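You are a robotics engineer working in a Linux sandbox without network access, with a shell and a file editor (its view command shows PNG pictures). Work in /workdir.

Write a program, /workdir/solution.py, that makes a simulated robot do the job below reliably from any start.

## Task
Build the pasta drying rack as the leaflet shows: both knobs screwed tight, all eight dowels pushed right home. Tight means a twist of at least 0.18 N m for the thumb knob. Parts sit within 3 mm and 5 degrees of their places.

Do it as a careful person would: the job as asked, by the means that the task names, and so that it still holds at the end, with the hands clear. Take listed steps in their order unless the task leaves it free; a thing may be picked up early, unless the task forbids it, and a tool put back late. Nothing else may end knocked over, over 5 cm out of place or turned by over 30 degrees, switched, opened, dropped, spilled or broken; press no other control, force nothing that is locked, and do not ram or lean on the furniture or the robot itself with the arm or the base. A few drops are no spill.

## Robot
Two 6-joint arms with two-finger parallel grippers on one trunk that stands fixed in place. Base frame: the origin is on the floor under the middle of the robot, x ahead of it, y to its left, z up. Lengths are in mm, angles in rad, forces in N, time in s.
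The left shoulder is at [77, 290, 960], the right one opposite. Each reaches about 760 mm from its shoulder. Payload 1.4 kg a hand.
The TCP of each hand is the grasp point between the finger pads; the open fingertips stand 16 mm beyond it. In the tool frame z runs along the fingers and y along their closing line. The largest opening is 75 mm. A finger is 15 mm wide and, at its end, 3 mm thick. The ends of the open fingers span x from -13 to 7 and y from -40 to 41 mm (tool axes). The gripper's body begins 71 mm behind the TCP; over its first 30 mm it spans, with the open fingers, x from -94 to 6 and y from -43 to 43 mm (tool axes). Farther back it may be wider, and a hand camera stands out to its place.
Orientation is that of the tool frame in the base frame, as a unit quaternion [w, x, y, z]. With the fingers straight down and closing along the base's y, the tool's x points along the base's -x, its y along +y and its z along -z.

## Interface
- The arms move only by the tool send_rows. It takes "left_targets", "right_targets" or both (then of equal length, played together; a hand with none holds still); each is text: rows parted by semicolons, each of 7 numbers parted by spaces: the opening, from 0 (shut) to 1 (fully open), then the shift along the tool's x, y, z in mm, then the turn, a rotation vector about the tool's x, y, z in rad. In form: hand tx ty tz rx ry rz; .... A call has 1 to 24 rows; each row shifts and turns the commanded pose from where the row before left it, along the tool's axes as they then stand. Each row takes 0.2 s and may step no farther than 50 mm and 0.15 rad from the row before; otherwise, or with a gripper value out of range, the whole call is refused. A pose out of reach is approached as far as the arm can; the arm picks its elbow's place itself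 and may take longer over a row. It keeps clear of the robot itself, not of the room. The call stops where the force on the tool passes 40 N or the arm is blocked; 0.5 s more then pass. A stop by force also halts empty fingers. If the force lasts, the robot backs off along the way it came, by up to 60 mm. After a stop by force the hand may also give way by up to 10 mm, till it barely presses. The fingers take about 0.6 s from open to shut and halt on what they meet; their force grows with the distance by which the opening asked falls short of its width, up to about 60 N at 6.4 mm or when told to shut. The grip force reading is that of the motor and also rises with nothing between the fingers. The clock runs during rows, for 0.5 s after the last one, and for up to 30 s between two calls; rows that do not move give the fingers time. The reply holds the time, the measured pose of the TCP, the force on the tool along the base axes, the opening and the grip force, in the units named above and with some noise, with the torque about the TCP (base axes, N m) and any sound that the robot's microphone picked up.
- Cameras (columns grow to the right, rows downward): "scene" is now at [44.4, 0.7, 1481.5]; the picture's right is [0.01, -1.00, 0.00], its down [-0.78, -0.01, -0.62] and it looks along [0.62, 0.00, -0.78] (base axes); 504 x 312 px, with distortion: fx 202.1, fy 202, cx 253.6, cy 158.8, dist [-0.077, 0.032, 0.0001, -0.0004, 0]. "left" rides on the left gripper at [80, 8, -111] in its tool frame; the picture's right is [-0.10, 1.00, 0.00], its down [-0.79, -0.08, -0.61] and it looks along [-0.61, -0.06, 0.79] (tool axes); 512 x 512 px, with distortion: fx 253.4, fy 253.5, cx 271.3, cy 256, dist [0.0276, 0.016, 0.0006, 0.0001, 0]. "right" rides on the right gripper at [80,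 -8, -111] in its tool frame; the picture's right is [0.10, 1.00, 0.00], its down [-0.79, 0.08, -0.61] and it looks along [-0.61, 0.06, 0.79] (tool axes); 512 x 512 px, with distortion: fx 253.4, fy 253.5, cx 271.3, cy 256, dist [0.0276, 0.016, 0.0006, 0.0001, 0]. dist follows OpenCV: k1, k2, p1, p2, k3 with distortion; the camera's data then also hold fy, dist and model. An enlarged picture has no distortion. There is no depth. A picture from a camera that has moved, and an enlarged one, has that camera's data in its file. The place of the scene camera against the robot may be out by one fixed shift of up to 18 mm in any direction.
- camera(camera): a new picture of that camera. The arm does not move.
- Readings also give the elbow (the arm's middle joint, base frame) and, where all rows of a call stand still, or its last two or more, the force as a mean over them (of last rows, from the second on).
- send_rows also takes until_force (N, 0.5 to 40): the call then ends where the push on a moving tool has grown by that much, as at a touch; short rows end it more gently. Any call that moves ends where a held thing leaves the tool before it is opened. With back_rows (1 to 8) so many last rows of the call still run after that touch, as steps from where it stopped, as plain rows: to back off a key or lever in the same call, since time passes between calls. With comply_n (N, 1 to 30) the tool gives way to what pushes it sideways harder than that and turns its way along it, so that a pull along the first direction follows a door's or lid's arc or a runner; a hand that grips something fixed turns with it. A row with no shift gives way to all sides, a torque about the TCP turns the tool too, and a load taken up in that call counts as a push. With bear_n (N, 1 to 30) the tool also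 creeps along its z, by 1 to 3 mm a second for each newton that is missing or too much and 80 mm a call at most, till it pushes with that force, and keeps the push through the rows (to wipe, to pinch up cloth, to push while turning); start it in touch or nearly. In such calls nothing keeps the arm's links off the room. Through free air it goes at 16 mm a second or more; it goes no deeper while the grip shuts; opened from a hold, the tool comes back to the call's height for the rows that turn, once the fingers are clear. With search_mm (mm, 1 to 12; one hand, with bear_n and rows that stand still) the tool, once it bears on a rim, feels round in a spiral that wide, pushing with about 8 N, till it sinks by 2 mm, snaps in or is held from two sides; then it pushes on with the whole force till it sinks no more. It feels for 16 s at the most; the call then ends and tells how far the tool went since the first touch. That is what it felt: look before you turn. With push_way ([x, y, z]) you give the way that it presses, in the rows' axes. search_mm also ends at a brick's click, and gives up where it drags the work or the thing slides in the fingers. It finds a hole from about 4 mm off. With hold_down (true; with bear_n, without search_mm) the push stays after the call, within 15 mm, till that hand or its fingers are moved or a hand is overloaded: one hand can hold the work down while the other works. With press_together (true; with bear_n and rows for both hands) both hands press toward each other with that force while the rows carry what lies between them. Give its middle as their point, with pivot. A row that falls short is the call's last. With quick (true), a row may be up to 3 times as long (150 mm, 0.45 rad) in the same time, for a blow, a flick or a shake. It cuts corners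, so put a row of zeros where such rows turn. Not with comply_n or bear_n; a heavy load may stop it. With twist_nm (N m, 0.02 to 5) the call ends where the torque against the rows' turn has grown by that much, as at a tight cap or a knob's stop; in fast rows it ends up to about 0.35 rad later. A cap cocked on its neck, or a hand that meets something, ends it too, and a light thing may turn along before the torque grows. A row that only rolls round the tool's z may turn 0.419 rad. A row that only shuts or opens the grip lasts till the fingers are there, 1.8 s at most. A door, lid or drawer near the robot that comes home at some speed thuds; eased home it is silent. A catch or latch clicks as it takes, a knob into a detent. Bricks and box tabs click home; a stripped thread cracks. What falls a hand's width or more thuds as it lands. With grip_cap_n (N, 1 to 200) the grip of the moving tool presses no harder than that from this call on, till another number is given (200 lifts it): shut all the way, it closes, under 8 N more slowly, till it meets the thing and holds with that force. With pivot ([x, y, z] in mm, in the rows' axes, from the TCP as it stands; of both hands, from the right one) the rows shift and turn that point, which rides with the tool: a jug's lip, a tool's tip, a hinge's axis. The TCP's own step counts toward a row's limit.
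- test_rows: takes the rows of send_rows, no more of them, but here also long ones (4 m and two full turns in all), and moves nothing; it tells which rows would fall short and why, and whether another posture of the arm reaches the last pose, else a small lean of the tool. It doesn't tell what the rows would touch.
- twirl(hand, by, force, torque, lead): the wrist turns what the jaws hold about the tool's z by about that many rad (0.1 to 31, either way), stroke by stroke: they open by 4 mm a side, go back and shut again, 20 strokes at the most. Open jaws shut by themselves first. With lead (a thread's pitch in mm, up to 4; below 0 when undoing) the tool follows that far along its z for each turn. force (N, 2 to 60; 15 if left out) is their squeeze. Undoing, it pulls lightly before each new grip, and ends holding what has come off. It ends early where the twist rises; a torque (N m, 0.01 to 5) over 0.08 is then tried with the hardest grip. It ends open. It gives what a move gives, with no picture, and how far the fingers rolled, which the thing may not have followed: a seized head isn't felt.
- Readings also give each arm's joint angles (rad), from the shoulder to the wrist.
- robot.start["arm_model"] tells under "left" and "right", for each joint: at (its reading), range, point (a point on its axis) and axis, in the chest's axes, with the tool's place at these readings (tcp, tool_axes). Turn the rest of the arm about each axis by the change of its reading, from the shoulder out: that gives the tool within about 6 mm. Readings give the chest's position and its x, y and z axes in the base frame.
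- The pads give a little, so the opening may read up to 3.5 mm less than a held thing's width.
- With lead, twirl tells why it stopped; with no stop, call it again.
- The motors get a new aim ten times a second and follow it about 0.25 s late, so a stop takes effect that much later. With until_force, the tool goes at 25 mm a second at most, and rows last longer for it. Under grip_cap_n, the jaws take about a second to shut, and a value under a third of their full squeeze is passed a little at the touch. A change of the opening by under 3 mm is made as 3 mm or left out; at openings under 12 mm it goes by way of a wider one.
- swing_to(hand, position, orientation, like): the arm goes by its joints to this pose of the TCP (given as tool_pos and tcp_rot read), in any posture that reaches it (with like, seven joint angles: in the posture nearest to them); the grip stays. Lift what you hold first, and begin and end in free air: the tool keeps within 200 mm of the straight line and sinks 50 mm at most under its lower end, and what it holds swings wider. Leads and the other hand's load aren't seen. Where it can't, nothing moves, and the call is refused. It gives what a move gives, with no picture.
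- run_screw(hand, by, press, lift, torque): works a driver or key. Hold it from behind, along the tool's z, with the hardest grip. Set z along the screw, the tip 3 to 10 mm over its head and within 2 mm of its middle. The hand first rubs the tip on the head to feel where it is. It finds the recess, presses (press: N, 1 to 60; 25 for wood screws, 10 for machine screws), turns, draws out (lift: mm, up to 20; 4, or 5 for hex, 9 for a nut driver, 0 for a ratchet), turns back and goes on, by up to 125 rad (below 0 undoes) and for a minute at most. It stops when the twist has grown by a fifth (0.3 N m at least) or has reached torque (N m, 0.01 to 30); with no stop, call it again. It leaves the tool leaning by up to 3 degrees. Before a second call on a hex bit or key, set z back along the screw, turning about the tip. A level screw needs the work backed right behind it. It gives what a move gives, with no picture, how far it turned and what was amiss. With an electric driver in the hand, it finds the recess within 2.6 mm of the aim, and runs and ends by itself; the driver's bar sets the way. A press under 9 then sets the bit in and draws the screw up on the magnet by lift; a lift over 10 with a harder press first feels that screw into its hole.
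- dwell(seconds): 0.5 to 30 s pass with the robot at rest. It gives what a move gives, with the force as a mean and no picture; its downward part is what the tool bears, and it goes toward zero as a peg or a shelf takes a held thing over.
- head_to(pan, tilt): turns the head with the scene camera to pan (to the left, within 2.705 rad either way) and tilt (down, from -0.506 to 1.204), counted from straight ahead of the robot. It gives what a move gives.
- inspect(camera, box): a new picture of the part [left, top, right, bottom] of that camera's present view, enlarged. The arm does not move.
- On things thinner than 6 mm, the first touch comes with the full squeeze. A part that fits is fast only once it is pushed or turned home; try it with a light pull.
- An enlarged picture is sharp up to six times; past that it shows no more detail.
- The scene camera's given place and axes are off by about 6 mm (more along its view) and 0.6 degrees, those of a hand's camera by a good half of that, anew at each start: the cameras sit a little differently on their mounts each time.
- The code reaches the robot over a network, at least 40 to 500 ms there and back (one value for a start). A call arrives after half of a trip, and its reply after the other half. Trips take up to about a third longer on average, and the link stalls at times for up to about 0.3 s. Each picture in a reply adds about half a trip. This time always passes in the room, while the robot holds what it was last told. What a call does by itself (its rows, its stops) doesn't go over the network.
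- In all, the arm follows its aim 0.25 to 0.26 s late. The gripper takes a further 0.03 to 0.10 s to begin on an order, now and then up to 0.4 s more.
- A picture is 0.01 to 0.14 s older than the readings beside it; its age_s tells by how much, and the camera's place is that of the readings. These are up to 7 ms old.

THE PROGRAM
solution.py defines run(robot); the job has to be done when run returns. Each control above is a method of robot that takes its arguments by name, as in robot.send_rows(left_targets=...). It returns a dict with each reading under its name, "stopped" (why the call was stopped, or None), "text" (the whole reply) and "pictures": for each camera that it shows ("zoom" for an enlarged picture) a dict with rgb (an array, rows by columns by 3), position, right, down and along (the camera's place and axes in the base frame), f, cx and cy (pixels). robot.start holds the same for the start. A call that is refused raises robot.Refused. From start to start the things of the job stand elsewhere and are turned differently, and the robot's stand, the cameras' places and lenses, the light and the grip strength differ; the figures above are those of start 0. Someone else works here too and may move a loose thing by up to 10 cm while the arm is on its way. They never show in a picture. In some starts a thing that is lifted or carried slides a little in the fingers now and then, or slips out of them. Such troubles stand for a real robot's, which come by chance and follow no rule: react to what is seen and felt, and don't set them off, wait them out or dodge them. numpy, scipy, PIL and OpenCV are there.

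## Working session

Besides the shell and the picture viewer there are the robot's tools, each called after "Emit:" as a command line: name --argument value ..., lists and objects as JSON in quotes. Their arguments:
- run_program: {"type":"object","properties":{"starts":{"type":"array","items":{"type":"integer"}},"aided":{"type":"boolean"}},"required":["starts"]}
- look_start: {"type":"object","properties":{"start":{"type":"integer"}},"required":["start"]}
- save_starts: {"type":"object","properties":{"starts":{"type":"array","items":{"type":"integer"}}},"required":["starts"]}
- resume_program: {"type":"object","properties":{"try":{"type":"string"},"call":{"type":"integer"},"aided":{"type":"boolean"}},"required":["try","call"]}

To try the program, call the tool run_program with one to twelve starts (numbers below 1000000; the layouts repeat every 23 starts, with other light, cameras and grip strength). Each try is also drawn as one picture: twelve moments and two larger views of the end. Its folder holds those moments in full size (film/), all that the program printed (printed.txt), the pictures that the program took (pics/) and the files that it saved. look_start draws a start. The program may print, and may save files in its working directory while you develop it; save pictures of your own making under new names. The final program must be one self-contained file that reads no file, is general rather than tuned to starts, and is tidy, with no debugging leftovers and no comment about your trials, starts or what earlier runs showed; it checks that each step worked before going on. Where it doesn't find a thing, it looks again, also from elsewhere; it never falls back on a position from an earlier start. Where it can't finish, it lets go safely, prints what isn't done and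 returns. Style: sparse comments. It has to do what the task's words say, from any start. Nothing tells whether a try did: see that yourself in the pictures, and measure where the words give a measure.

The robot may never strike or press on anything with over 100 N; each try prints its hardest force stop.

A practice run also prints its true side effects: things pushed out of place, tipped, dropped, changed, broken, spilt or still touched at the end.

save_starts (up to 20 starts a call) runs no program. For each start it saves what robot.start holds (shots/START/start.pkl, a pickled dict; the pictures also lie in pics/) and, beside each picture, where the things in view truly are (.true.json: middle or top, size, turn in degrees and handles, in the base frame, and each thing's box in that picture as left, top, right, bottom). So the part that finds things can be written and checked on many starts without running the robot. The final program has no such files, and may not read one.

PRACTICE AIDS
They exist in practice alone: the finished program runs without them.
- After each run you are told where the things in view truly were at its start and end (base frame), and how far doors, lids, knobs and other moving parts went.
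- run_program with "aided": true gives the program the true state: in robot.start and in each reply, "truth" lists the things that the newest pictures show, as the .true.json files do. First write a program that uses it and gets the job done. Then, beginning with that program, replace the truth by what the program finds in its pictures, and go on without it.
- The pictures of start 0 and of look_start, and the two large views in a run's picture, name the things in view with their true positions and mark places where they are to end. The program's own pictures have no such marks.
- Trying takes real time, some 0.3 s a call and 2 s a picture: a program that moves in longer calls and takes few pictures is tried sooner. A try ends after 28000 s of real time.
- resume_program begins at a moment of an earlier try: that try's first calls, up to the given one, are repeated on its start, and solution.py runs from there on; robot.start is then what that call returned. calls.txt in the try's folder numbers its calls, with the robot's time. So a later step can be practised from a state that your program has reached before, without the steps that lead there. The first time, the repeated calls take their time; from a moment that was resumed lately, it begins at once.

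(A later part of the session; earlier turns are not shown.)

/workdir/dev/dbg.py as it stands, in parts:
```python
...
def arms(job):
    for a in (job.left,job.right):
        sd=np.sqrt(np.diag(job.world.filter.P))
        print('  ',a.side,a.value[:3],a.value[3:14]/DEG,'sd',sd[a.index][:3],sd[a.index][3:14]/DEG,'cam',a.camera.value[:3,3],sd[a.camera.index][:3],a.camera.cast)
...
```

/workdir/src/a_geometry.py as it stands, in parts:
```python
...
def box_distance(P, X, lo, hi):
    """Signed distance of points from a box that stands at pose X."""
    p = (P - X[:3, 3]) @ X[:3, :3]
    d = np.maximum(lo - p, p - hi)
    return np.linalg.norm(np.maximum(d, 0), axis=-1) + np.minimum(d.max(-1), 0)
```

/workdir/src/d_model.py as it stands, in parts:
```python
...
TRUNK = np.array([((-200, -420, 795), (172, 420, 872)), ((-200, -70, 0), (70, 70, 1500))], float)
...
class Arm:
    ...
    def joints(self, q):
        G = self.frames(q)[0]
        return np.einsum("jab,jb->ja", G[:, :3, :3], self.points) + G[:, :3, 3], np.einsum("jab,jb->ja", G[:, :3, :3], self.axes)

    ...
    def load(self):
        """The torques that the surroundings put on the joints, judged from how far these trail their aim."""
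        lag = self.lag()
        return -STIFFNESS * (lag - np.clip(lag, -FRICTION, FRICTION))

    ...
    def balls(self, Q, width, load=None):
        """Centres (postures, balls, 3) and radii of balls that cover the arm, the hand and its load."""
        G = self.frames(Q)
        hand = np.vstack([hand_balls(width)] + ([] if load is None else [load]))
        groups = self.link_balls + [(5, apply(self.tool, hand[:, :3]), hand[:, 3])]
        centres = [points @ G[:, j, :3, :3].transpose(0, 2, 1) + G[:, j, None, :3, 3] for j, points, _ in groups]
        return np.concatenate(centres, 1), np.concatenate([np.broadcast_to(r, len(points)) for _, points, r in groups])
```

View /workdir/pics/m.png

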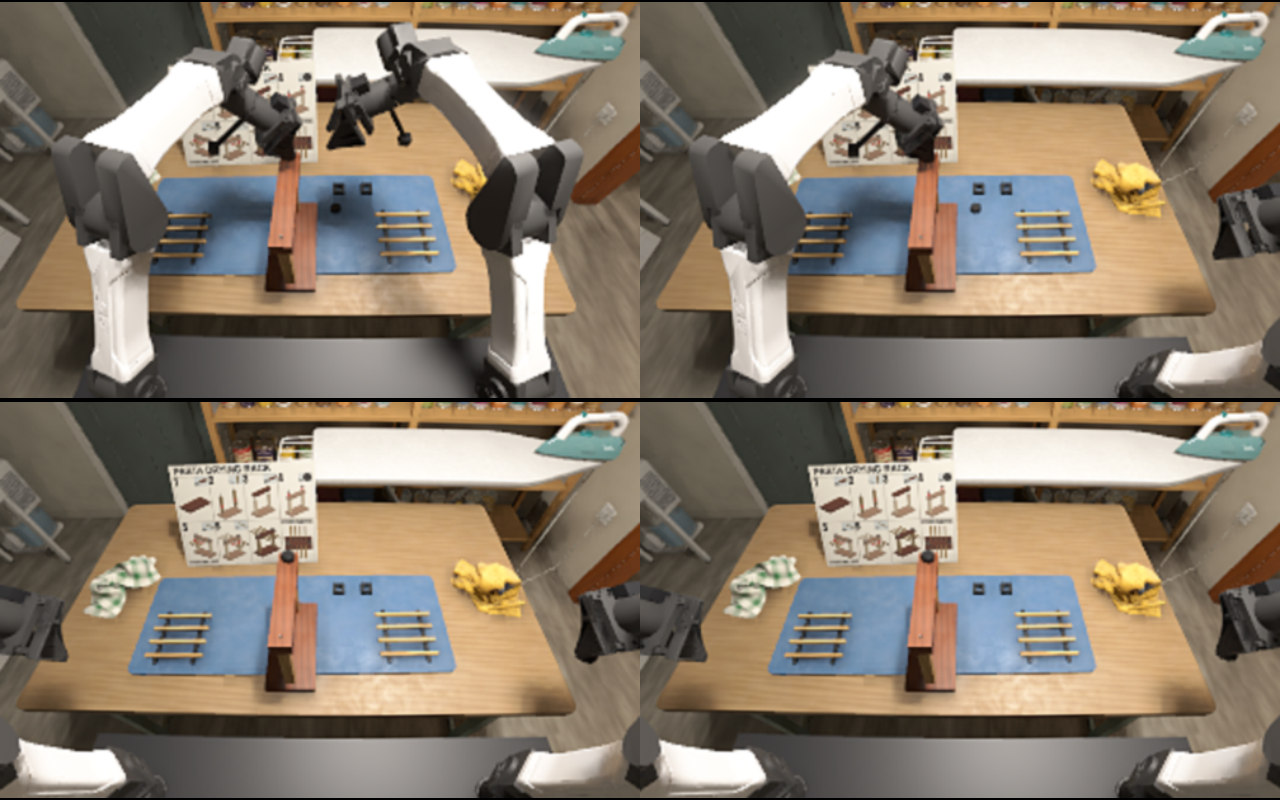

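```bash
cd /workdir; cat src/j_feed.py; cp dev/driver.txt solution.py
```

```text
from i_hand import *

HOVER = 28.0


class Feed:
    """Leads a held part along a line to its seat on the rack, and learns on the way what friction and sag leave over.

    Distances count from home, against the way in.
    """

    def __init__(self, job, arm, base, seat, ways=()):
        self.job, self.arm, self.body, self.base, self.seat = job, arm, arm.held, base, seat
        self.shape, self.trim, self.probe = self.body.shape, np.zeros(6), np.zeros(3)
        self.tip, self.ways = np.mean(self.shape.tips, 0), ways
        self.out = self.distance()

    def goal(self):
        return shift(self.probe) @ self.base.pose() @ self.seat

    def way(self):
        return self.goal()[:3, :3] @ self.shape.way

    def mouths(self):
        return apply(self.goal(), self.shape.tips) - self.way() * self.shape.depth

    def miss(self):
        G, X = self.goal(), self.body.pose()
        return apply(G, self.tip) - apply(X, self.tip), gap(X, G)[1]

    def distance(self):
        return self.miss()[0] @ self.way()

    def aside(self):
        return self.miss()[0] - self.way() * self.distance()

    def doubt(self):
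        """How far the tip may be off across the way."""
        H = skew(self.way()) @ self.body.rows_against(self.base, self.tip)
        return np.sqrt(np.linalg.eigvalsh(H @ self.body.filter.P @ H.T).max())

    def hand(self, out, side=0.0):
        G = self.goal()
        X = shift(self.trim[:3] + side - self.way() * out) @ turn_about(apply(G, self.tip), self.trim[3:]) @ G
        return self.job.hand_for(self.arm, self.body, X)

    def aim(self, out, force=0.0, side=0.0):
        return self.job.aim_for(self.arm, self.hand(out, side), [(self.way() * force, self.body.point(*self.tip))])

    def move(self, out, force=0.0, pace=10.0):
        self.out = out
        return self.job.play(self.arm, self.job.steps(self.arm.aim, self.aim(out, force), pace, 0.04))

    def watch(self, azimuth, elevation, distance):
        """Has the other hand's camera look on from about there."""
        job, watcher = self.job, self.job.other(self.arm)
        busy = [job.hand_for(self.arm, self.body, self.goal() @ X) for X in self.ways]
        job.vantage(watcher, self.mouths(), watcher.sign * azimuth, elevation, distance, keep_off=busy)

    def pictures(self, wide):
        job, body = self.job, self.body
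        hands = [self.arm.camera, job.other(self.arm).camera]
        views = job.pictures(np.vstack([apply(body.pose(), self.shape.corners), self.mouths()]),
                             [job.world.head] + hands[:1 + wide], 20)
        for mouth, tip in zip(self.mouths(), apply(body.pose(), self.shape.tips)) if not wide else ():
            views += job.pictures([mouth + self.way() * 25, tip - self.way() * 40], hands, 30)
        return views

    def look(self, wide=False):
        """Measures the part against the rack; either may have shifted."""
        job, body, views = self.job, self.body, self.pictures(wide)
        if agreement(job.find_rack(views, scales=(1, 10, 40))) < 0.55:
            self.watch(70, 30, 290)
            views = self.pictures(True)
            if agreement(job.find_rack(views, scales=(1, 10, 40))) < 0.55:
                raise Trouble("the rack is not where it should be")
        before = body.value.copy()
        if not job.find_held(self.arm, views, (CREEPS, SLID, SLID * 3)[:2 + wide]):
            raise Trouble(f"the {body.name} is not where it should be")
        if np.linalg.norm(gap(before, body.value)[1]) > 15 * DEG and body not in job.knobs:
            raise Trouble(f"the {body.name} has swung in the fingers")

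    def is_in(self, leeway=0.0):
        """Whether the tips are in; if so, that tells where they are."""
        if self.distance() > self.shape.depth - 3 or np.linalg.norm(self.aside()) > 3 + leeway * self.doubt():
            return False
        across = np.eye(3) - np.outer(self.way(), self.way())
        self.body.filter.measure(across @ self.body.rows_against(self.base, self.tip), self.aside(), 0.4)
        return True

    def arrive(self, *wishes):
        """Brings the part before its seat and has the other hand's camera look on from each wish in turn."""
        self.out = self.shape.depth + HOVER
        self.job.go(self.arm, self.hand(self.out))
        for number, wish in enumerate(wishes or [None]):
            if wish:
                self.watch(*wish)
            if number == 0:
                self.look(wide=True)
            self.look()
            if self.doubt() < 0.3:
                break

    def approach(self, until, step, gain, lag=9.0):
        """Steps on until so far from home; False if something holds it up."""
        while self.distance() > until:
            if self.distance() - self.out > lag:
                return False
            self.trim += gain * np.r_[self.aside(), self.miss()[1]]
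            self.move(self.out - step)
        return True

    def line_up(self, anew=False):
        self.move(self.shape.depth + (15 if anew else 20))
        self.approach(self.shape.depth + 9, 2.0, 0.35)
        if not anew:
            self.look()
        return self.approach(self.shape.depth + 2.5, 1.2, 0.22)

    def wiggle(self, force, radius):
        u = unit(np.cross(self.way(), [0.6, 0.5, 0.6]))
        turns = np.linspace(0, 0.999, 17)[1:]
        sides = [(u * np.cos(t * 4.5 * np.pi) + np.cross(self.way(), u) * np.sin(t * 4.5 * np.pi)) * radius * np.sin(t * np.pi) ** 0.6
                 for t in turns]
        self.move(self.distance() - 3, force)
        self.job.play(self.arm, [self.aim(self.out, force, side) for side in sides])

    def feel_in(self, drags):
        """Sets the tips on the rim and draws them lightly across it; once they sink they are no longer steered."""
        depth, free, stuck = self.shape.depth, self.trim.copy(), 0
        self.approach(depth - 5, 2.0, 0.0, 6.5)
        while self.distance() > depth - 5 and drags > 0 and stuck < 4:
            if self.distance() < depth - 1.1:
                stuck += 1
                self.trim[:3] = 0.5 * (self.trim[:3] + free[:3] - self.aside())
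                self.move(self.distance() - 4, 0.4 * stuck)
            else:
                drags -= 1
                self.trim[:3] += 0.6 * self.aside()
                self.move(self.distance() - 2.5, 0.5)
        self.trim[:3] = free[:3] - self.aside()
        self.move(self.distance() - 1.5)
        return free

    def enter(self, drags=7):
        """Brings the tips in. A touch on the rim tells their depth, which sharpens the pictures for the next try."""
        depth = self.shape.depth
        for attempt in range(10):
            self.line_up(attempt > 0)
            free = self.feel_in(drags)
            self.probe = np.zeros(3)
            self.look()
            if self.is_in(0.5 * attempt):
                return
            if abs(self.distance() - depth) < 1.0:
                rows = self.way() @ self.body.rows_against(self.base, self.tip)
                self.body.filter.measure(rows, self.distance() - depth + 0.2, 0.25)
            if self.distance() < depth - 1.1:
                self.probe = -self.aside()
            elif attempt >= 1:
                u = unit(np.cross(self.way(), [0.6, 0.5, 0.6]))
                self.probe = rot(self.way() * 2.4 * attempt) @ u * (0.7 + 0.1 * attempt)
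            self.move(self.distance() + 4)
            self.trim = free
        raise Trouble(f"the {self.body.name} would not go in")

    def press_home(self):
        """Pushes the part home, or at least so far in that it can be let go."""
        for attempt in range(4):
            if attempt:
                self.trim[:3] = -self.aside() + 0.5 * (self.trim[:3] + self.aside())
                self.wiggle(self.shape.push, 2.5)
            self.approach(0.0, 3.0, 0.0, 6.0)
            self.move(self.distance() - 2, self.shape.push)
            self.move(self.distance() - 1.5)
            self.look()
            if not self.is_in(2) or self.distance() < 1.2 + 0.25 * attempt:
                break
        if self.distance() > self.shape.depth - 9 or not self.is_in(2):
            raise Trouble(f"the {self.body.name} would not go home")

    def back_out(self):
        """Draws the part clear of the rack; False if it sticks there."""
        while self.distance() < self.shape.depth + 15 and np.linalg.norm(self.aside()) < 20:
            self.move(max(self.out, self.distance()) + 4)
            if self.out - self.distance() > 12:
                self.move(self.distance())
                return False
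        return True

    def holds_fast(self):
        """Lifts the part a little and sees whether the rack comes along."""
        job, X, level = self.job, self.arm.aim, self.distance()
        for _ in range(6):
            if self.distance() < level + 2:
                job.nudge(self.arm, -self.way() * 2.5)
        views = job.pictures([self.mouths()[0] + EZ * 25, self.mouths()[0] - EZ * 45], None, 30)
        before = job.world.filter.snapshot()

        def admit(scale):
            job.foot.loosen(NUDGED * scale)
            job.beam.loosen(spread((0.3, 0.3, 2), (0.3, 1, 0.2)))

        job.world.fit_best(views, [self.body, job.beam], [lambda s=s: admit(s) for s in (0, 10, 40)])
        risen = apply(inv(job.beam.pose()), self.body.point())[2] - BEAM[2] / 2 - (STUD_TOP - POST_TOP - BEAM[2])
        job.world.filter.restore(before)
        print('   pull: hand rose', round(self.distance() - level, 2), 'from', round(level, 2), 'risen', round(risen, 2), 'aim', gap(X, self.arm.aim)[0])
        if risen > 1.5 and self.back_out():
            return False
        job.play(self.arm, [X])
        return True
```

Emit:
run_program --starts '[485,493]' --aided true

```text
start 485: the program ran to its end; ended at 1741 s after 1647 calls; force stops 0; side effects: none; picture: runs/071_start485/film.png
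truly, at the start (base frame, mm): pasta rack foot middle [517.0, 82.0, 762.0], turned -89.0 degrees; pasta rack post middle [599.0, -47.0, 864.0], turned -89.0 degrees; pasta rack post middle [600.0, -127.0, 864.0], turned -89.0 degrees; pasta rack beam middle [475.0, 221.0, 767.0], turned 103.0 degrees; drying dowel middle [377.0, 380.0, 766.0], turned -179.0 degrees; drying dowel middle [417.0, 380.0, 766.0], turned -179.0 degrees; drying dowel middle [457.0, 381.0, 766.0], turned -179.0 degrees; drying dowel middle [497.0, 382.0, 766.0], turned -179.0 degrees; drying dowel middle [387.0, -220.0, 766.0], turned -179.0 degrees; drying dowel middle [427.0, -220.0, 766.0], turned -179.0 degrees; drying dowel middle [467.0, -219.0, 766.0], turned -179.0 degrees; drying dowel middle [507.0, -218.0, 766.0], turned -179.0 degrees; thumb knob middle [531.0, -36.0, 760.0], turned -146.0 degrees; thumb knob middle [349.0, -90.0, 760.0], turned -6.0 degrees; blue work board middle [497.0, 82.0, 754.0], turned -89.0 degrees
truly, at the end (base frame, mm): pasta rack foot middle [413.0, 73.0, 762.0], turned -89.0 degrees; pasta rack post middle [513.0, 75.0, 866.0], turned -90.0 degrees; pasta rack post middle [313.0, 71.0, 866.0], turned -90.0 degrees; pasta rack beam middle [413.0, 73.0, 957.0], turned 92.0 degrees; drying dowel middle [474.0, 152.0, 955.0], turned 177.0 degrees; drying dowel middle [432.0, 151.0, 954.0], turned 176.0 degrees; drying dowel middle [389.0, 150.0, 954.0], turned 177.0 degrees; drying dowel middle [348.0, 148.0, 955.0], turned 176.0 degrees; drying dowel middle [478.0, -3.0, 955.0], turned 7.0 degrees; drying dowel middle [436.0, -4.0, 955.0], turned 7.0 degrees; drying dowel middle [395.0, -5.0, 955.0], turned 94.0 degrees; drying dowel middle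 [352.0, -6.0, 955.0], turned 93.0 degrees; thumb knob middle [313.0, 71.0, 980.0], turned 106.0 degrees; thumb knob middle [513.0, 75.0, 980.0], turned -80.0 degrees; yellow t-shirt middle [610.0, -497.0, 772.0], its own corners (two of the hem, then the upper outer ends) [[615.0, -576.0, 741.0], [606.0, -504.0, 741.0], [709.0, -448.0, 741.0], [534.0, -552.0, 741.0]], the middle of its top edge [633.0, -413.0, 745.0], 20% lying open
TROUBLE Trouble('the left arm did not arrive: out of reach')
TROUBLE Trouble('the left arm did not arrive: out of reach')
TROUBLE Trouble('the left arm did not arrive: out of reach')
TROUBLE Trouble('the left arm did not arrive: out of reach')
TROUBLE Trouble('the left arm did not arrive: out of reach')
TROUBLE Trouble('the left arm did not arrive: out of reach')
The rack is built; the knobs took 0.35 and 0.39 N m.
FINISHED call 1642 t 1731.2
FINISHED truth lean [0. 0.] knobs z [980.0, 980.0] side [-0.4 -0.4 -1.4 -0.4  0.4  0.4  1.4  0.4] out [ 1.  1.  0. -1.  0.  0.  1.  1.] z [-2. -3. -3. -2. -2. -2. -2. -2.]

start 493: the program ran to its end; ended at 1715 s after 1408 calls; force stops 0; side effects: none; picture: runs/071_start493/film.png
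truly, at the start (base frame, mm): pasta rack foot middle [558.0, -25.0, 762.0], turned -88.0 degrees; pasta rack post middle [642.0, -153.0, 864.0], turned -88.0 degrees; pasta rack post middle [644.0, -233.0, 864.0], turned -88.0 degrees; pasta rack beam middle [499.0, 114.0, 767.0], turned 93.0 degrees; drying dowel middle [414.0, 270.0, 766.0], turned -178.0 degrees; drying dowel middle [454.0, 272.0, 766.0], turned -178.0 degrees; drying dowel middle [494.0, 273.0, 766.0], turned -178.0 degrees; drying dowel middle [534.0, 274.0, 766.0], turned -178.0 degrees; drying dowel middle [432.0, -329.0, 766.0], turned -178.0 degrees; drying dowel middle [472.0, -328.0, 766.0], turned -178.0 degrees; drying dowel middle [512.0, -327.0, 766.0], turned -178.0 degrees; drying dowel middle [552.0, -326.0, 766.0], turned -178.0 degrees; thumb knob middle [553.0, -131.0, 760.0], turned 80.0 degrees; thumb knob middle [373.0, -111.0, 757.0], turned -97.0 degrees
truly, at the end (base frame, mm): pasta rack foot middle [463.0, -8.0, 762.0], turned -91.0 degrees; pasta rack post middle [563.0, -10.0, 866.0], turned -93.0 degrees; pasta rack post middle [363.0, -6.0, 866.0], turned -93.0 degrees; pasta rack beam middle [462.0, -8.0, 957.0], turned 89.0 degrees; drying dowel middle [527.0, 68.0, 954.0], turned 177.0 degrees; drying dowel middle [485.0, 69.0, 955.0], turned 174.0 degrees; drying dowel middle [443.0, 70.0, 955.0], turned 174.0 degrees; drying dowel middle [400.0, 70.0, 955.0], turned 91.0 degrees; drying dowel middle [524.0, -87.0, 955.0], turned 4.0 degrees; drying dowel middle [482.0, -86.0, 954.0], turned 5.0 degrees; drying dowel middle [439.0, -85.0, 955.0], turned 56.0 degrees; drying dowel middle [397.0, -84.0, 955.0], turned 4.0 degrees; thumb knob middle [563.0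, -10.0, 980.0], turned -61.0 degrees; thumb knob middle [363.0, -6.0, 980.0], turned 7.0 degrees
The rack is built; the knobs took 0.38 and 0.35 N m.
FINISHED call 1407 t 1706.0
FINISHED truth lean [-1.  0.] knobs z [980.0, 980.0] side [ 1.   0.9  0.9 -0.1  0.1  0.1 -1.  -1. ] out [-0.  0.  1.  0.  1.  1.  0. -0.] z [-3. -2. -2. -2. -2. -3. -2. -2.]
```

```bash
cd /workdir; grep -n -B6 -A3 "TROUBLE" runs/071_start485/log.txt | grep -v "^[0-9]*-  fit" | cut -c1-420 | head -70; grep -n "STEP" runs/071_start485/log.txt | head -30; sed -n 1,175p src/d_model.py
```

```text
672-   look dist 23.1 aside [-2.1  0.4  0. ] doubt 0.45 in hand [ 9.  -0.  17.6] [   0.2 -139.4   -0.2]
673-  [553] TEXT left lag [107.1  27.1  16.9] [-11.6   2.2 -56.3] q [ 1.23 -1.    2.53  0.64  2.18  0.3 ] ["left hand out of reach, approached as far as the arm can: row 2 (row 2: the arm would meet the robot's body; short by 7.0 mm and 0.07 rad)", "left joints allow a turn about the tool's z of: [0.0, -1.92]"]
674-   at travel:244 < vantage:260 < watch:58 < arrive:97 < start_knob:271 call 553
675:TROUBLE Trouble('the left arm did not arrive: out of reach')
676-STEP recover [False] call 553 t 630 real 528
--
710-   look dist 29.8 aside [-1.1  3.4  0. ] doubt 0.40 in hand [ 9.  -0.  17.6] [-168.6   -0.3   62.7]
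711-  [584] TEXT left lag [106.9  26.7  13.8] [-11.3   4.  -56.6] q [ 1.27 -1.    2.53  0.65  2.23  0.3 ] ["left hand out of reach, approached as far as the arm can: row 2 (row 2: the arm would meet the robot's body; short by 7.0 mm and 0.07 rad)", "left joints allow a turn about the tool's z of: [0.0, -1.92]"]
712-   at travel:244 < vantage:260 < watch:58 < arrive:97 < start_knob:271 call 584
713:TROUBLE Trouble('the left arm did not arrive: out of reach')
714-STEP recover [False] call 584 t 655 real 555
--
748-   look dist 24.7 aside [ 1.4  0.8 -0. ] doubt 0.38 in hand [ 9.1 -0.  17.6] [   0.3 -139.2   -0.2]
749-  [615] TEXT left lag [109.4  28.8  11.5] [ -8.1   2.1 -58.5] q [ 1.31 -1.02  2.54  0.64  2.28  0.37] ["left hand out of reach, approached as far as the arm can: row 2 (row 2: the arm would meet the robot's body; short by 24.0 mm and 0.14 rad)", "left joints allow a turn about the tool's z of: [0.0, -1.745]"]
750-   at travel:244 < vantage:260 < watch:58 < arrive:97 < start_knob:271 call 615
751:TROUBLE Trouble('the left arm did not arrive: out of reach')
752-STEP recover [True] call 615 t 681 real 580
753-   lay down right knob [384.78 -79.68 751.69]
754-   stand off 0 [  0.   0. -10. -12.   0.  -0.   0. -12. -15.   0.]
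--
796-   look dist 25.3 aside [-3.1  3.5  0. ] doubt 0.48 in hand [ 8.1  0.  17.3] [   0.1 -139.4   -0. ]
797-  [662] TEXT left lag [104.6  26.7  14.8] [-10.2   3.  -57. ] q [ 1.24 -1.02  2.54  0.62  2.2   0.29] ["left hand out of reach, approached as far as the arm can: row 2 (row 2: the arm would meet the robot's body; short by 7.0 mm and 0.087 rad)", "left joints allow a turn about the tool's z of: [2.618, -1.92]"]
798-   at travel:244 < vantage:260 < watch:58 < arrive:97 < start_knob:271 call 662
799:TROUBLE Trouble('the left arm did not arrive: out of reach')
800-STEP recover [False] call 662 t 728 real 616
--
834-   look dist 26.4 aside [ 1.1  2.2 -0. ] doubt 0.42 in hand [ 8.3  0.  17.1] [140.1 -65.2 -52.1]
835-  [693] TEXT left lag [111.4  28.9   8.1] [ -6.2   1.4 -58.8] q [ 1.32 -1.05  2.55  0.64  2.3   0.39] ["left hand out of reach, approached as far as the arm can: row 1 (row 1: the arm would meet the robot's body; short by 7.0 mm and 0.052 rad)", "left joints allow a turn about the tool's z of: [0.0, -1.745]"]
836-   at travel:244 < vantage:260 < watch:58 < arrive:97 < start_knob:271 call 694
837:TROUBLE Trouble('the left arm did not arrive: out of reach')
838-STEP recover [False] call 694 t 756 real 640
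--
872-   look dist 31.3 aside [-2.5  1.5  0. ] doubt 0.41 in hand [ 8.4  0.  17. ] [ -71.1 -123.3   26.5]
873-  [724] TEXT left lag [110.2  29.9  10.9] [ -6.8   1.9 -58.8] q [ 1.32 -1.03  2.55  0.63  2.29  0.38] ["left hand out of reach, approached as far as the arm can: row 2 (row 2: the arm would meet the robot's body; short by 12.0 mm and 0.122 rad)", "left joints allow a turn about the tool's z of: [0.0, -1.745]"]
874-   at travel:244 < vantage:260 < watch:58 < arrive:97 < start_knob:271 call 725
875:TROUBLE Trouble('the left arm did not arrive: out of reach')
876-STEP recover [False] call 725 t 782 real 666
111:STEP set_post [] call 78 t 69 real 54
244:STEP confirm [] call 193 t 169 real 140
256:STEP set_post [] call 195 t 169 real 142
351:STEP confirm [] call 276 t 238 real 209
363:STEP set_beam [] call 279 t 243 real 212
442:STEP confirm [] call 360 t 315 real 285
460:STEP set_knob [] call 363 t 315 real 290
652:STEP set_knob [] call 533 t 601 real 507
676:STEP recover [False] call 553 t 630 real 528
696:STEP set_knob [] call 574 t 639 real 543
714:STEP recover [False] call 584 t 655 real 555
734:STEP set_knob [] call 605 t 664 real 567
752:STEP recover [True] call 615 t 681 real 580
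776:STEP set_knob [] call 643 t 699 real 594
800:STEP recover [False] call 662 t 728 real 616
820:STEP set_knob [] call 683 t 738 real 627
838:STEP recover [False] call 694 t 756 real 640
858:STEP set_knob [] call 714 t 764 real 651
876:STEP recover [False] call 725 t 782 real 666
920:STEP set_knob [] call 745 t 791 real 679
1109:STEP set_dowel [63.0, 1] call 900 t 1060 real 933
1265:STEP confirm [] call 1031 t 1171 real 1055
1277:STEP set_dowel [21.0, 1] call 1033 t 1171 real 1057
1345:STEP confirm [] call 1087 t 1226 real 1117
1357:STEP set_dowel [-21.0, 1] call 1089 t 1226 real 1120
1449:STEP confirm [] call 1165 t 1298 real 1193
1461:STEP set_dowel [-63.0, 1] call 1167 t 1298 real 1196
1597:STEP confirm [] call 1281 t 1398 real 1299
1609:STEP set_dowel [63.0, -1] call 1283 t 1398 real 1301
1700:STEP confirm [] call 1357 t 1463 real 1367
from c_picture import *

JOINTS = [0, 1, 3, 4, 5, 6]
FULL_OPEN = 75.0
TRUNK = np.array([((-200, -420, 795), (172, 420, 872)), ((-200, -70, 0), (70, 70, 1500))], float)


class Filter:
    """One Kalman filter for the errors of arms, cameras and parts together."""

    def __init__(self):
        self.P, self.owners, self.version = np.zeros((0, 0)), [], 0

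    def add(self, owner, sigmas):
        n, m = len(self.P), len(sigmas)
        self.P = np.pad(self.P, (0, m))
        self.P[n:, n:] = np.diag(np.square(sigmas))
        self.owners.append(owner)
        return slice(n, n + m)

    def correct(self, delta):
        for owner in self.owners:
            owner.correct(delta[owner.index])
        self.version += 1

    def snapshot(self):
        return self.P.copy(), [(owner.value.copy(), owner.parent) for owner in self.owners]

    def restore(self, snapshot):
        self.P = snapshot[0].copy()
        for owner, (value, parent) in zip(self.owners, snapshot[1]):
            owner.value, owner.parent = value.copy(), parent
        self.version += 1

    def root(self):
        scale = np.sqrt(np.diag(self.P) + 1e-14)
        w, V = np.linalg.eigh(self.P / np.outer(scale, scale))
        return scale[:, None] * V * np.sqrt(np.maximum(w, 0))

    def measure(self, H, residual, sigma):
        H = np.atleast_2d(H)
        gain = self.P @ H.T @ np.linalg.inv(H @ self.P @ H.T + np.eye(len(H)) * sigma ** 2)
        self.correct(gain @ np.atleast_1d(residual))
        self.P -= gain @ H @ self.P
        self.P = (self.P + self.P.T) / 2


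def spread(shifts, degrees):
    return np.r_[np.broadcast_to(shifts, 3), np.broadcast_to(degrees, 3) * DEG]


class Body:
    """A rigid thing whose pose is held relative to what carries it."""

    def __init__(self, filt, parent, local, sigmas, shape=None, name=""):
        self.filter, self.parent, self.value, self.shape, self.name = filt, parent, local.copy(), shape, name
        self.index = filt.add(self, sigmas)
        self.cast, self.known, self.fitted = np.zeros(2), True, False

    def correct(self, d):
        self.value = self.value @ pose(rot(d[3:]), d[:3])

    def pose(self):
        return self.value if self.parent is None else self.parent.pose() @ self.value

    def point(self, *p):
        return apply(self.pose(), p or (0, 0, 0))

    def jacobian(self):
        J = np.zeros((6, len(self.filter.P))) if self.parent is None else self.parent.jacobian()
        J[:, self.index] += adjoint(self.pose())
        return J

    def carried_by(self, other):
        return other in (self, self.parent) or (isinstance(self.parent, Body) and self.parent.carried_by(other))

    def is_known(self):
        return self.known and (not isinstance(self.parent, Body) or self.parent.is_known())

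    def relabel(self, symmetry):
        """Turns its own axes by one of its symmetries."""
        A, P = adjoint(inv(symmetry)), self.filter.P
        P[self.index, :] = A @ P[self.index, :]
        P[:, self.index] = P[:, self.index] @ A.T
        self.value = self.value @ symmetry

    def attach(self, parent):
        X, P = self.pose(), self.filter.P
        rows = adjoint(inv(X)) @ (self.jacobian() - parent.jacobian())
        P[self.index, :] = rows @ P
        P[:, self.index] = P @ rows.T
        self.parent, self.value = parent, inv(parent.pose()) @ X

    def place(self, parent, local, sigmas):
        """Forgets what was known of its pose."""
        P = self.filter.P
        P[self.index, :] = P[:, self.index] = 0
        P[self.index, self.index] = np.diag(np.square(sigmas))
        self.parent, self.value, self.known = parent, local.copy(), True

    def loosen(self, sigmas, frame=None):
        """Admits that it may have moved; sigmas count in its own axes or in those of a pose in the base frame."""
        A = np.eye(6) if frame is None else adjoint(inv(self.pose()) @ frame)
        self.filter.P[self.index, self.index] += A @ np.diag(np.square(sigmas)) @ A.T

    def pin(self, point, way, level, sigma):
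        """Tells the filter where one of its points lies along a direction of what carries it."""
        local_way = self.value[:3, :3].T @ way
        H = np.zeros(len(self.filter.P))
        H[self.index] = np.r_[local_way, np.cross(point, local_way)]
        self.filter.measure(H, level - apply(self.value, point) @ way, sigma)

    def rows_against(self, other, point):
        """How one of its points moves relative to another body with the filter's errors, in the base axes."""
        J = self.jacobian() - other.jacobian()
        return J[:3] - skew(self.point(*point)) @ J[3:]


FINGER = [
    [(6, 0, 16), (-7, 0, 16), (6, 2.5, 16), (-7, 2.5, 16), (6, 0, -7), (-29, 0, -7), (6, 7.5, -7), (-24, 7.5, -7)],
    [(6, 0, -7), (-29, 0, -7), (6, 7.5, -7), (-24, 7.5, -7), (7, 0, -52), (-62, 0, -52), (7, 23.5, -52), (-55, 23.5, -52)],
    corners((-94, 0, -68), (8, 23.5, -48)),
]
FINGER_BALLS = np.array([
    (3.5, 1.4, 13.5, 2.4), (-4.5, 1.4, 13.5, 2.4), (3, 2, 7, 3), (-3, 2, 7, 3), (-11, 2, 7, 3), (2, 3, -1, 3.8), (-8, 3, -1, 3.8),
    (-18, 3, -1, 3.8), (1, 4.5, -10, 5), (-12, 4.5, -10, 5), (-25, 4.5, -10, 5), (-1, 7, -22, 7.5), (-16, 7, -22, 7.5),
    (-31, 7, -22, 7.5), (-3, 10, -38, 10.5), (-24, 10, -38, 10.5), (-45, 10, -38, 10.5), (-5, 12, -56, 13),
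    (-30, 12, -56, 13), (-56, 12, -56, 13), (-82, 12, -58, 13)])
PALM = ((-94, -46, -101), (9, 46, -58))
HAND_BALLS = np.array(
    [(x, y, z, 17) for x in (-80, -56, -30, -6) for y in (-31, -10, 10, 31) for z in (-73, -88)]
    + [(-44, 0, z, 37) for z in (-115, -140, -166)] + [(x, 0, -119, 12) for x in (0, 15, 30, 45, 60)] + [(86, 0, -119, 26)], float)
MASSES = (1.4, 1.0, 0.45, 0.4, 0.75)
STIFFNESS = np.array([80, 80, 80, 10, 10, 10.0])
FRICTION = 0.6 * DEG


def hand_balls(width):
    fingers = FINGER_BALLS + [0, width / 2, 0, 0]
    return np.vstack([HAND_BALLS, fingers, fingers * [1, -1, 1, 1]])


class Arm:
    """Kinematics of one arm, with its joint offsets, sag, base play and a little unexplained wander."""
    WANDER = np.array([0.07, 0.05, 0.05, 0.09, 0.14, 0.2]) * DEG

    def __init__(self, filt, start, side):
        self.filter, self.side, self.sign = filt, side, 1 if side == "right" else -1
        self.parent = self.held = None
        self.grasp = 0.0
        model = start["arm_model"][side]
        chest = pose(orthonormal(np.array(start["chest axes"]).T), start["chest position"])
        self.at, self.range = np.array(model["at"])[JOINTS], np.array(model["range"])[JOINTS]
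        self.points = apply(chest, np.array(model["point"])[JOINTS])
        self.axes = unit(np.array(model["axis"])[JOINTS] @ chest[:3, :3].T)
        self.tool = chest @ pose(orthonormal(np.array(model["tool_axes"]).T), model["tcp"])
        self.value = np.r_[np.zeros(11), 0.04 * DEG, 0.3 * DEG, 0.12 * DEG, np.zeros(6)]
        self.index = filt.add(self, np.r_[5, 5, 5, np.array([0.8, 0.8, 1, 1.5, 1.5, 2, 2, 2, 0.04, 0.3, 0.05]) * DEG, self.WANDER])
        self.measure_links()
        self.q, self.slack, self.width, self.read_pose, self.cached = self.at.copy(), 0.0, FULL_OPEN, self.tool, None
        self.read(start)
        self.aim, self.opening, self.in_step = self.read_pose, min(self.width / FULL_OPEN, 1.0), False
        self.mount = inv(self.tool) @ camera_pose(start["pictures"][side])
        self.camera = Body(filt, self, self.mount, spread((2.1, 2.1, 3.7), 0.25), name=side)
        self.fingers = Body(filt, self, np.eye(4), spread(0.25, 0), Fingers(), "fingers")
        self.finger_solids = [(s, planes_of(np.array(piece, float) * [1, s, 1])) for piece in FINGER for s in (-1, 1)]

    def stand(self):
        """How far the whole arm is truly shifted and tilted from where its readings put it."""
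        return shift(self.value[:3]) @ turn_about(self.points[0], np.r_[self.value[3:5], 0])

    def frames(self, Q):
        """Displacement of each link from its place at the start, for rows of joint angles."""
        Q = np.atleast_2d(Q) - self.at
        G, out = self.stand(), np.empty((len(Q), 6, 4, 4))
```

```bash
cd /workdir; sed -n 175,275p src/d_model.py; grep -h "TEXT" runs/0[3-7]*/log.txt | grep -i "body\|itself\|other" | cut -c1-260 | awk '!s[$0]++' | head -40
```

```text
        G, out = self.stand(), np.empty((len(Q), 6, 4, 4))
        for j in range(6):
            K, t = skew(self.axes[j]), Q[:, j, None, None]
            step = np.zeros((len(Q), 4, 4))
            step[:, :3, :3] = np.eye(3) + np.sin(t) * K + (1 - np.cos(t)) * (K @ K)
            step[:, :3, 3], step[:, 3, 3] = self.points[j] - step[:, :3, :3] @ self.points[j], 1
            out[:, j] = G = G @ step
        return out

    def fk(self, q):
        return self.frames(q)[0, 5] @ self.tool

    def as_read(self, q):
        """The pose that the robot reckons for these joint angles."""
        return inv(self.stand()) @ self.fk(q)

    def motors_for(self, read_pose):
        return self.ik(self.stand() @ read_pose)[0]

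    def joints(self, q):
        G = self.frames(q)[0]
        return np.einsum("jab,jb->ja", G[:, :3, :3], self.points) + G[:, :3, 3], np.einsum("jab,jb->ja", G[:, :3, :3], self.axes)

    def measure_links(self):
        zero = np.array([0, 0, np.pi / 2, 0, np.pi / 2, 0])
        P, A = self.joints(zero)
        X, G = self.fk(zero), self.frames(zero)[0]
        self.base = flat(P[0] * [1, 1, 0], np.arctan2(-A[1][0], A[1][1]))
        wrist = P[5] + A[5] * ((P[4] - P[5]) @ A[5])
        self.wrist_in_tool, self.zero_axes = apply(inv(X), wrist), self.base[:3, :3].T @ X[:3, :3]
        self.shoulder, elbow, bend, tip = apply(inv(self.base), [P[1], P[2], P[3], wrist])[:, ::2]
        self.links = [np.linalg.norm(elbow - self.shoulder), np.linalg.norm(bend - elbow), np.linalg.norm(tip - bend)]
        self.crank = np.arctan2(*(bend - elbow)[::-1])
        runs = [(1, P[1], P[2], 48, 6), (2, P[2] + EZ * 45, P[3], 44, 6), (3, P[3], P[4], 38, 2)]
        self.link_balls = [(j, apply(inv(G[j]), np.linspace(a, b, n)), r) for j, a, b, r, n in runs]
        self.link_solids = [(1, inv(G[1]), box_planes(P[1] - 48, P[2] + 48)), (2, inv(G[2]), box_planes(P[2] - 45, P[3] + 42)),
                            (3, inv(G[3]), box_planes(P[3] - 36, P[4] + 36))]

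    def ik(self, X):
        """Joint angles for tool poses (elbow up), and the least margin to a limit in rad; below 0 if out of reach."""
        X = inv(self.stand() @ self.base) @ np.asarray(X)
        R = X[..., :3, :3]
        W = R @ self.wrist_in_tool + X[..., :3, 3]
        yaw = np.arctan2(W[..., 1], W[..., 0])
        M = R @ self.zero_axes.T
        c, s = np.cos(yaw)[..., None], np.sin(yaw)[..., None]
        ahead, across = c * M[..., 0, :] + s * M[..., 1, :], c * M[..., 1, :] - s * M[..., 0, :]
        dip = np.arctan2(-M[..., 2, 0], ahead[..., 0])
        x = np.hypot(W[..., 0], W[..., 1]) - self.links[2] * np.cos(dip) - self.shoulder[0]
        z = W[..., 2] + self.links[2] * np.sin(dip) - self.shoulder[1]
        a, b = self.links[:2]
        cosine = (x * x + z * z - a * a - b * b) / (2 * a * b)
        bend = np.arccos(np.clip(cosine, -1, 1))
        upper = np.arctan2(x, z) - np.arctan2(b * np.sin(bend), a + b * np.cos(bend))
        elbow = bend + self.crank
        Q = np.stack([self.sign * yaw, upper, elbow, dip + np.pi / 2 - upper - elbow,
                      np.pi / 2 - self.sign * np.arcsin(np.clip(across[..., 0], -1, 1)),
                      self.sign * np.arctan2(-across[..., 2], across[..., 1])], -1)
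        room = np.minimum(Q - self.range[:, 0], self.range[:, 1] - Q)
        room[..., 4] -= 0.1
        return Q, np.minimum(room.min(-1), np.where(cosine < 1, (bend - 0.3) / 2, 0.85 - cosine))

    def torques(self, q, force, point):
        P, A = self.joints(q)
        return (A * np.cross(point - P, force)).sum(1) / 1000

    def error_terms(self, q, load=0.0):
        """The joints' errors are this matrix times the arm's parameters."""
        P, A = self.joints(q)
        centres = np.vstack([(P[1:5] + P[2:6]) / 2, apply(self.fk(q), (-30, 0, -100))])
        torque = np.array([sum(-0.00981 * MASSES[k] * A[j] @ np.cross(centres[k] - P[j], EZ) for k in range(max(j - 1, 0), 5))
                           for j in range(6)]) + load
        big = np.arange(6) < 3
        return np.c_[np.eye(6), (torque - [0, 8, 6, 0, 0, 0]) * big, torque * ~big, np.eye(6)[0] * self.slack, np.eye(6)]

    def errors(self, q, load=0.0):
        return self.error_terms(q, load) @ self.value[5:]

    def load(self):
        """The torques that the surroundings put on the joints, judged from how far these trail their aim."""
        lag = self.lag()
        return -STIFFNESS * (lag - np.clip(lag, -FRICTION, FRICTION))

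    def lag(self):
        return self.motors_for(self.aim) - self.motors_for(self.read_pose)

    def read(self, reply):
        self.width = reply[self.side + "_grip_width"]
        self.moved_to(np.array(reply[self.side + "_joint angles"])[JOINTS],
                      pose(from_quaternion(reply[self.side + "_tcp_rot"]), reply[self.side + "_tool_pos"]))

    def read_camera(self, picture):
        X = camera_pose(picture) @ inv(self.mount)
        self.moved_to(self.q + self.motors_for(X) - self.motors_for(self.read_pose), X)

    def moved_to(self, q, read_pose):
        self.slack = np.clip(self.slack - (q[0] - self.q[0]) / (0.2 * DEG) * (abs(q[0] - self.q[0]) > 0.0015), -1, 1)
        moved = np.abs(q - self.q).max()
        if moved > 0.0025:
            self.wander(np.exp(-0.008 - moved / 0.25))
        self.q, self.read_pose, self.cached = q, read_pose, None
  [304] TEXT right lag [1.1 0.6 1.1] [-0.2 -0.3 -4.2] q [0.72 0.73 0.88 0.99 2.22 0.79] ['right hand out of reach, approached as far as the arm can: row 10 (row 10: the arm would meet the other arm; short by 1.0 mm and 0.07 rad)', "right joints allow a turn ab
  [1088] TEXT right lag [-0.4  8.3  0.1] [-0.4 -0.6 -0.6] q [ 0.9   0.66  1.15  0.72  1.99 -0.84] ['right hand out of reach, approached as far as the arm can: row 1 (row 1: the arm would meet the other arm; short by 4.0 mm and 0.0 rad)', "right joints allow a 
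  [1089] TEXT right lag [-0.9  5.6  0.8] [ 0.2 -0.6 -0.3] q [ 0.9   0.66  1.15  0.72  1.99 -0.84] ['right hand out of reach, approached as far as the arm can: row 1 (row 1: the arm would meet the other arm; short by 6.0 mm and 0.017 rad)', "right joints allow 
  [1094] TEXT right lag [-0.5  7.   2. ] [-1.  -0.6 -0.4] q [ 0.9   0.66  1.15  0.72  1.99 -0.84] ['right hand out of reach, approached as far as the arm can: row 1 (row 1: the arm would meet the other arm; short by 6.0 mm and 0.017 rad)', "right joints allow 
  [1095] TEXT right lag [-0.6  7.   1.9] [-1.  -0.6 -0.4] q [ 0.9   0.66  1.15  0.72  1.99 -0.84] ['right hand out of reach, approached as far as the arm can: row 1 (row 1: the arm would meet the other arm; short by 7.0 mm and 0.017 rad)', "right joints allow 
  [1096] TEXT right lag [-0.1  6.7  1.5] [-1.6 -0.5 -0.8] q [ 0.9   0.66  1.15  0.72  1.99 -0.84] ['right hand out of reach, approached as far as the arm can: row 1 (row 1: the arm would meet the other arm; short by 7.0 mm and 0.035 rad)', "right joints allow 
  [1097] TEXT right lag [-0.6  5.5  2.1] [-1.  -0.6 -0.4] q [ 0.9   0.66  1.15  0.72  1.99 -0.84] ['right hand out of reach, approached as far as the arm can: row 1 (row 1: the arm would meet the other arm; short by 6.0 mm and 0.017 rad)', "right joints allow 
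  [1102] TEXT right lag [-1.1  7.4  2.7] [-1.3 -0.5 -0.7] q [ 0.9   0.66  1.15  0.72  1.99 -0.84] ['right hand out of reach, approached as far as the arm can: row 1 (row 1: the arm would meet the other arm; short by 6.0 mm and 0.0 rad)', "right joints allow a 
  [1103] TEXT right lag [-1.1  7.4  2.7] [-1.3 -0.5 -0.7] q [ 0.9   0.66  1.15  0.72  1.99 -0.84] ['right hand out of reach, approached as far as the arm can: row 1 (row 1: the arm would meet the other arm; short by 7.0 mm and 0.035 rad)', "right joints allow 
  [1104] TEXT right lag [-0.7  6.8  2.3] [-2.  -0.4 -1.1] q [ 0.9   0.66  1.15  0.72  1.99 -0.84] ['right hand out of reach, approached as far as the arm can: row 1 (row 1: the arm would meet the other arm; short by 7.0 mm and 0.035 rad)', "right joints allow 
  [1105] TEXT right lag [-1.3  5.8  2.8] [-1.3 -0.5 -0.7] q [ 0.9   0.66  1.15  0.72  1.99 -0.84] ['right hand out of reach, approached as far as the arm can: row 1 (row 1: the arm would meet the other arm; short by 7.0 mm and 0.035 rad)', "right joints allow 
  [1106] TEXT right lag [-1.   1.9  2.3] [-2.  -0.4 -1.1] q [ 0.9   0.66  1.15  0.72  1.99 -0.84] ['right hand out of reach, approached as far as the arm can: row 1 (row 1: the arm would meet the other arm; short by 3.0 mm and 0.035 rad)', "right joints allow 
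  [1110] TEXT right lag [-1.8  7.   2.8] [-1.4 -0.4 -1. ] q [ 0.9   0.66  1.15  0.72  1.99 -0.84] ['right hand out of reach, approached as far as the arm can: row 1 (row 1: the arm would meet the other arm; short by 8.0 mm and 0.035 rad)', "right joints allow 
  [1111] TEXT right lag [-1.9  7.   2.7] [-1.4 -0.4 -1. ] q [ 0.9   0.66  1.15  0.72  1.99 -0.84] ['right hand out of reach, approached as far as the arm can: row 1 (row 1: the arm would meet the other arm; short by 7.0 mm and 0.035 rad)', "right joints allow 
  [553] TEXT left lag [107.1  27.1  16.9] [-11.6   2.2 -56.3] q [ 1.23 -1.    2.53  0.64  2.18  0.3 ] ["left hand out of reach, approached as far as the arm can: row 2 (row 2: the arm would meet the robot's body; short by 7.0 mm and 0.07 rad)", "left joints al
  [584] TEXT left lag [106.9  26.7  13.8] [-11.3   4.  -56.6] q [ 1.27 -1.    2.53  0.65  2.23  0.3 ] ["left hand out of reach, approached as far as the arm can: row 2 (row 2: the arm would meet the robot's body; short by 7.0 mm and 0.07 rad)", "left joints al
  [615] TEXT left lag [109.4  28.8  11.5] [ -8.1   2.1 -58.5] q [ 1.31 -1.02  2.54  0.64  2.28  0.37] ["left hand out of reach, approached as far as the arm can: row 2 (row 2: the arm would meet the robot's body; short by 24.0 mm and 0.14 rad)", "left joints a
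  [662] TEXT left lag [104.6  26.7  14.8] [-10.2   3.  -57. ] q [ 1.24 -1.02  2.54  0.62  2.2   0.29] ["left hand out of reach, approached as far as the arm can: row 2 (row 2: the arm would meet the robot's body; short by 7.0 mm and 0.087 rad)", "left joints a
  [693] TEXT left lag [111.4  28.9   8.1] [ -6.2   1.4 -58.8] q [ 1.32 -1.05  2.55  0.64  2.3   0.39] ["left hand out of reach, approached as far as the arm can: row 1 (row 1: the arm would meet the robot's body; short by 7.0 mm and 0.052 rad)", "left joints a
  [724] TEXT left lag [110.2  29.9  10.9] [ -6.8   1.9 -58.8] q [ 1.32 -1.03  2.55  0.63  2.29  0.38] ["left hand out of reach, approached as far as the arm can: row 2 (row 2: the arm would meet the robot's body; short by 12.0 mm and 0.122 rad)", "left joints 
```

```bash
cd /workdir; sed -n 275,330p src/d_model.py; cat > /tmp/t.py <<'E'
import sys,pickle; sys.path.insert(0,'/workdir/dev')
from dbg import *
d=pickle.load(open('/workdir/runs/071_start485/ck553.pkl','rb'))
w=d['world']; a=w.arms['left']
print(a.range, a.q, a.points)
for q in ([1.23,-1,2.53,.64,2.18,.3],[1.32,-1.05,2.55,.64,2.3,.39]):
    c,r=a.balls(np.array(q),60)
    print(a.joints(np.array(q))[0])
    for box in TRUNK:
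        D=box_distance(c[0],np.eye(4),*box)-r; k=D.argmin(); print(D[k],c[0][k],r[k])
print(d['reply']['left_elbow'])
E
python3 /tmp/t.py
```

```text
        self.q, self.read_pose, self.cached = q, read_pose, None

    def wander(self, keep, scale=1.0):
        P, part = self.filter.P, slice(self.index.stop - 6, self.index.stop)
        P[part, :] *= keep
        P[:, part] *= keep
        P[part, part] += np.diag((self.WANDER * scale) ** 2 * (1 - keep ** 2))
        self.value[-6:] *= keep
        self.cached = None

    def correct(self, d):
        self.value = self.value + d

    def state(self):
        if self.cached is None:
            self.cached = {"terms": self.error_terms(self.q, self.load()), "version": None,
                           "rest": inv(self.as_read(self.q)) @ self.read_pose}
        if self.cached["version"] != self.filter.version:
            q = self.q + self.cached["terms"] @ self.value[5:]
            self.cached.update(version=self.filter.version, q=q, pose=self.fk(q) @ self.cached["rest"], joints=self.joints(q))
        return self.cached

    def pose(self):
        return self.state()["pose"]

    def true_q(self):
        return self.state()["q"]

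    def jacobian(self):
        P, A = self.state()["joints"]
        J = np.zeros((6, len(self.filter.P)))
        J[:, self.index] = np.c_[adjoint(shift(P[0]))[:, :5], np.vstack([np.cross(P, A).T, A.T]) @ self.state()["terms"]]
        return J

    def solids(self):
        """Convex pieces as (pose, planes, doubt in mm)."""
        X, G = self.pose(), self.frames(self.true_q())[0]
        half = self.width / 2
        if self.held is not None:
            half = min(self.held.shape.across(self.held.value[1, :3]) / 2 + 1.2, half + 3)
        found = [(X @ shift(0, s * half, 0), planes, 1.5) for s, planes in self.finger_solids]
        found += [(X, box_planes(*PALM), 2), (X @ shift(-44, 0, 0), prism(2, -200, -100, 36), 2)]
        camera = [(X @ shift(0, -4 * self.sign, 0), box_planes((-15, -8, -128), (75, 8, -108)), 0),
                  (self.camera.pose(), box_planes((-14, -14, -27), (14, 14, 1)), 0)]
        return found, camera + [(G[j] @ rest, planes, 3) for j, rest, planes in self.link_solids]

    def balls(self, Q, width, load=None):
        """Centres (postures, balls, 3) and radii of balls that cover the arm, the hand and its load."""
        G = self.frames(Q)
        hand = np.vstack([hand_balls(width)] + ([] if load is None else [load]))
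        groups = self.link_balls + [(5, apply(self.tool, hand[:, :3]), hand[:, 3])]
        centres = [points @ G[:, j, :3, :3].transpose(0, 2, 1) + G[:, j, None, :3, 3] for j, points, _ in groups]
        return np.concatenate(centres, 1), np.concatenate([np.broadcast_to(r, len(points)) for _, points, r in groups])
[[-2.58  3.02]
 [-1.54  2.06]
 [ 0.03  3.05]
 [-1.54  1.54]
 [ 0.03  3.11]
 [-2.06  2.06]] [ 1.23 -1.    2.53  0.64  2.18  0.3 ] [[  60.22  299.98  919.  ]
 [  79.72  295.47  959.9 ]
 [ 119.71  286.15 1220.7 ]
 [ 365.29  229.35 1213.  ]
 [ 403.69  220.54 1139.  ]
 [ 365.19  229.45 1103.7 ]]
[[  55.37  299.53  920.26]
 [  61.7   280.47  961.12]
 [ -13.79  489.14 1104.16]
 [  66.49  260.4  1173.64]
 [  94.46  181.91 1164.4 ]
 [ 114.53  187.35 1115.67]]
41.12115409857233 [ 61.7  280.47 961.12] 48.0
76.37137693349017 [ 136.06  130.2  1043.69] 13.0
[[  55.37  299.53  920.26]
 [  59.97  279.94  961.1 ]
 [   2.    501.13 1093.08]
 [  60.82  268.15 1169.58]
 [  81.66  187.23 1162.77]
 [ 105.14  192.42 1115.56]]
41.10352723140568 [ 59.97 279.94 961.1 ] 48.0
73.70717012891029 [ 131.75  130.87 1049.13] 13.0
[-7.0, 491.0, 1102.0]
```

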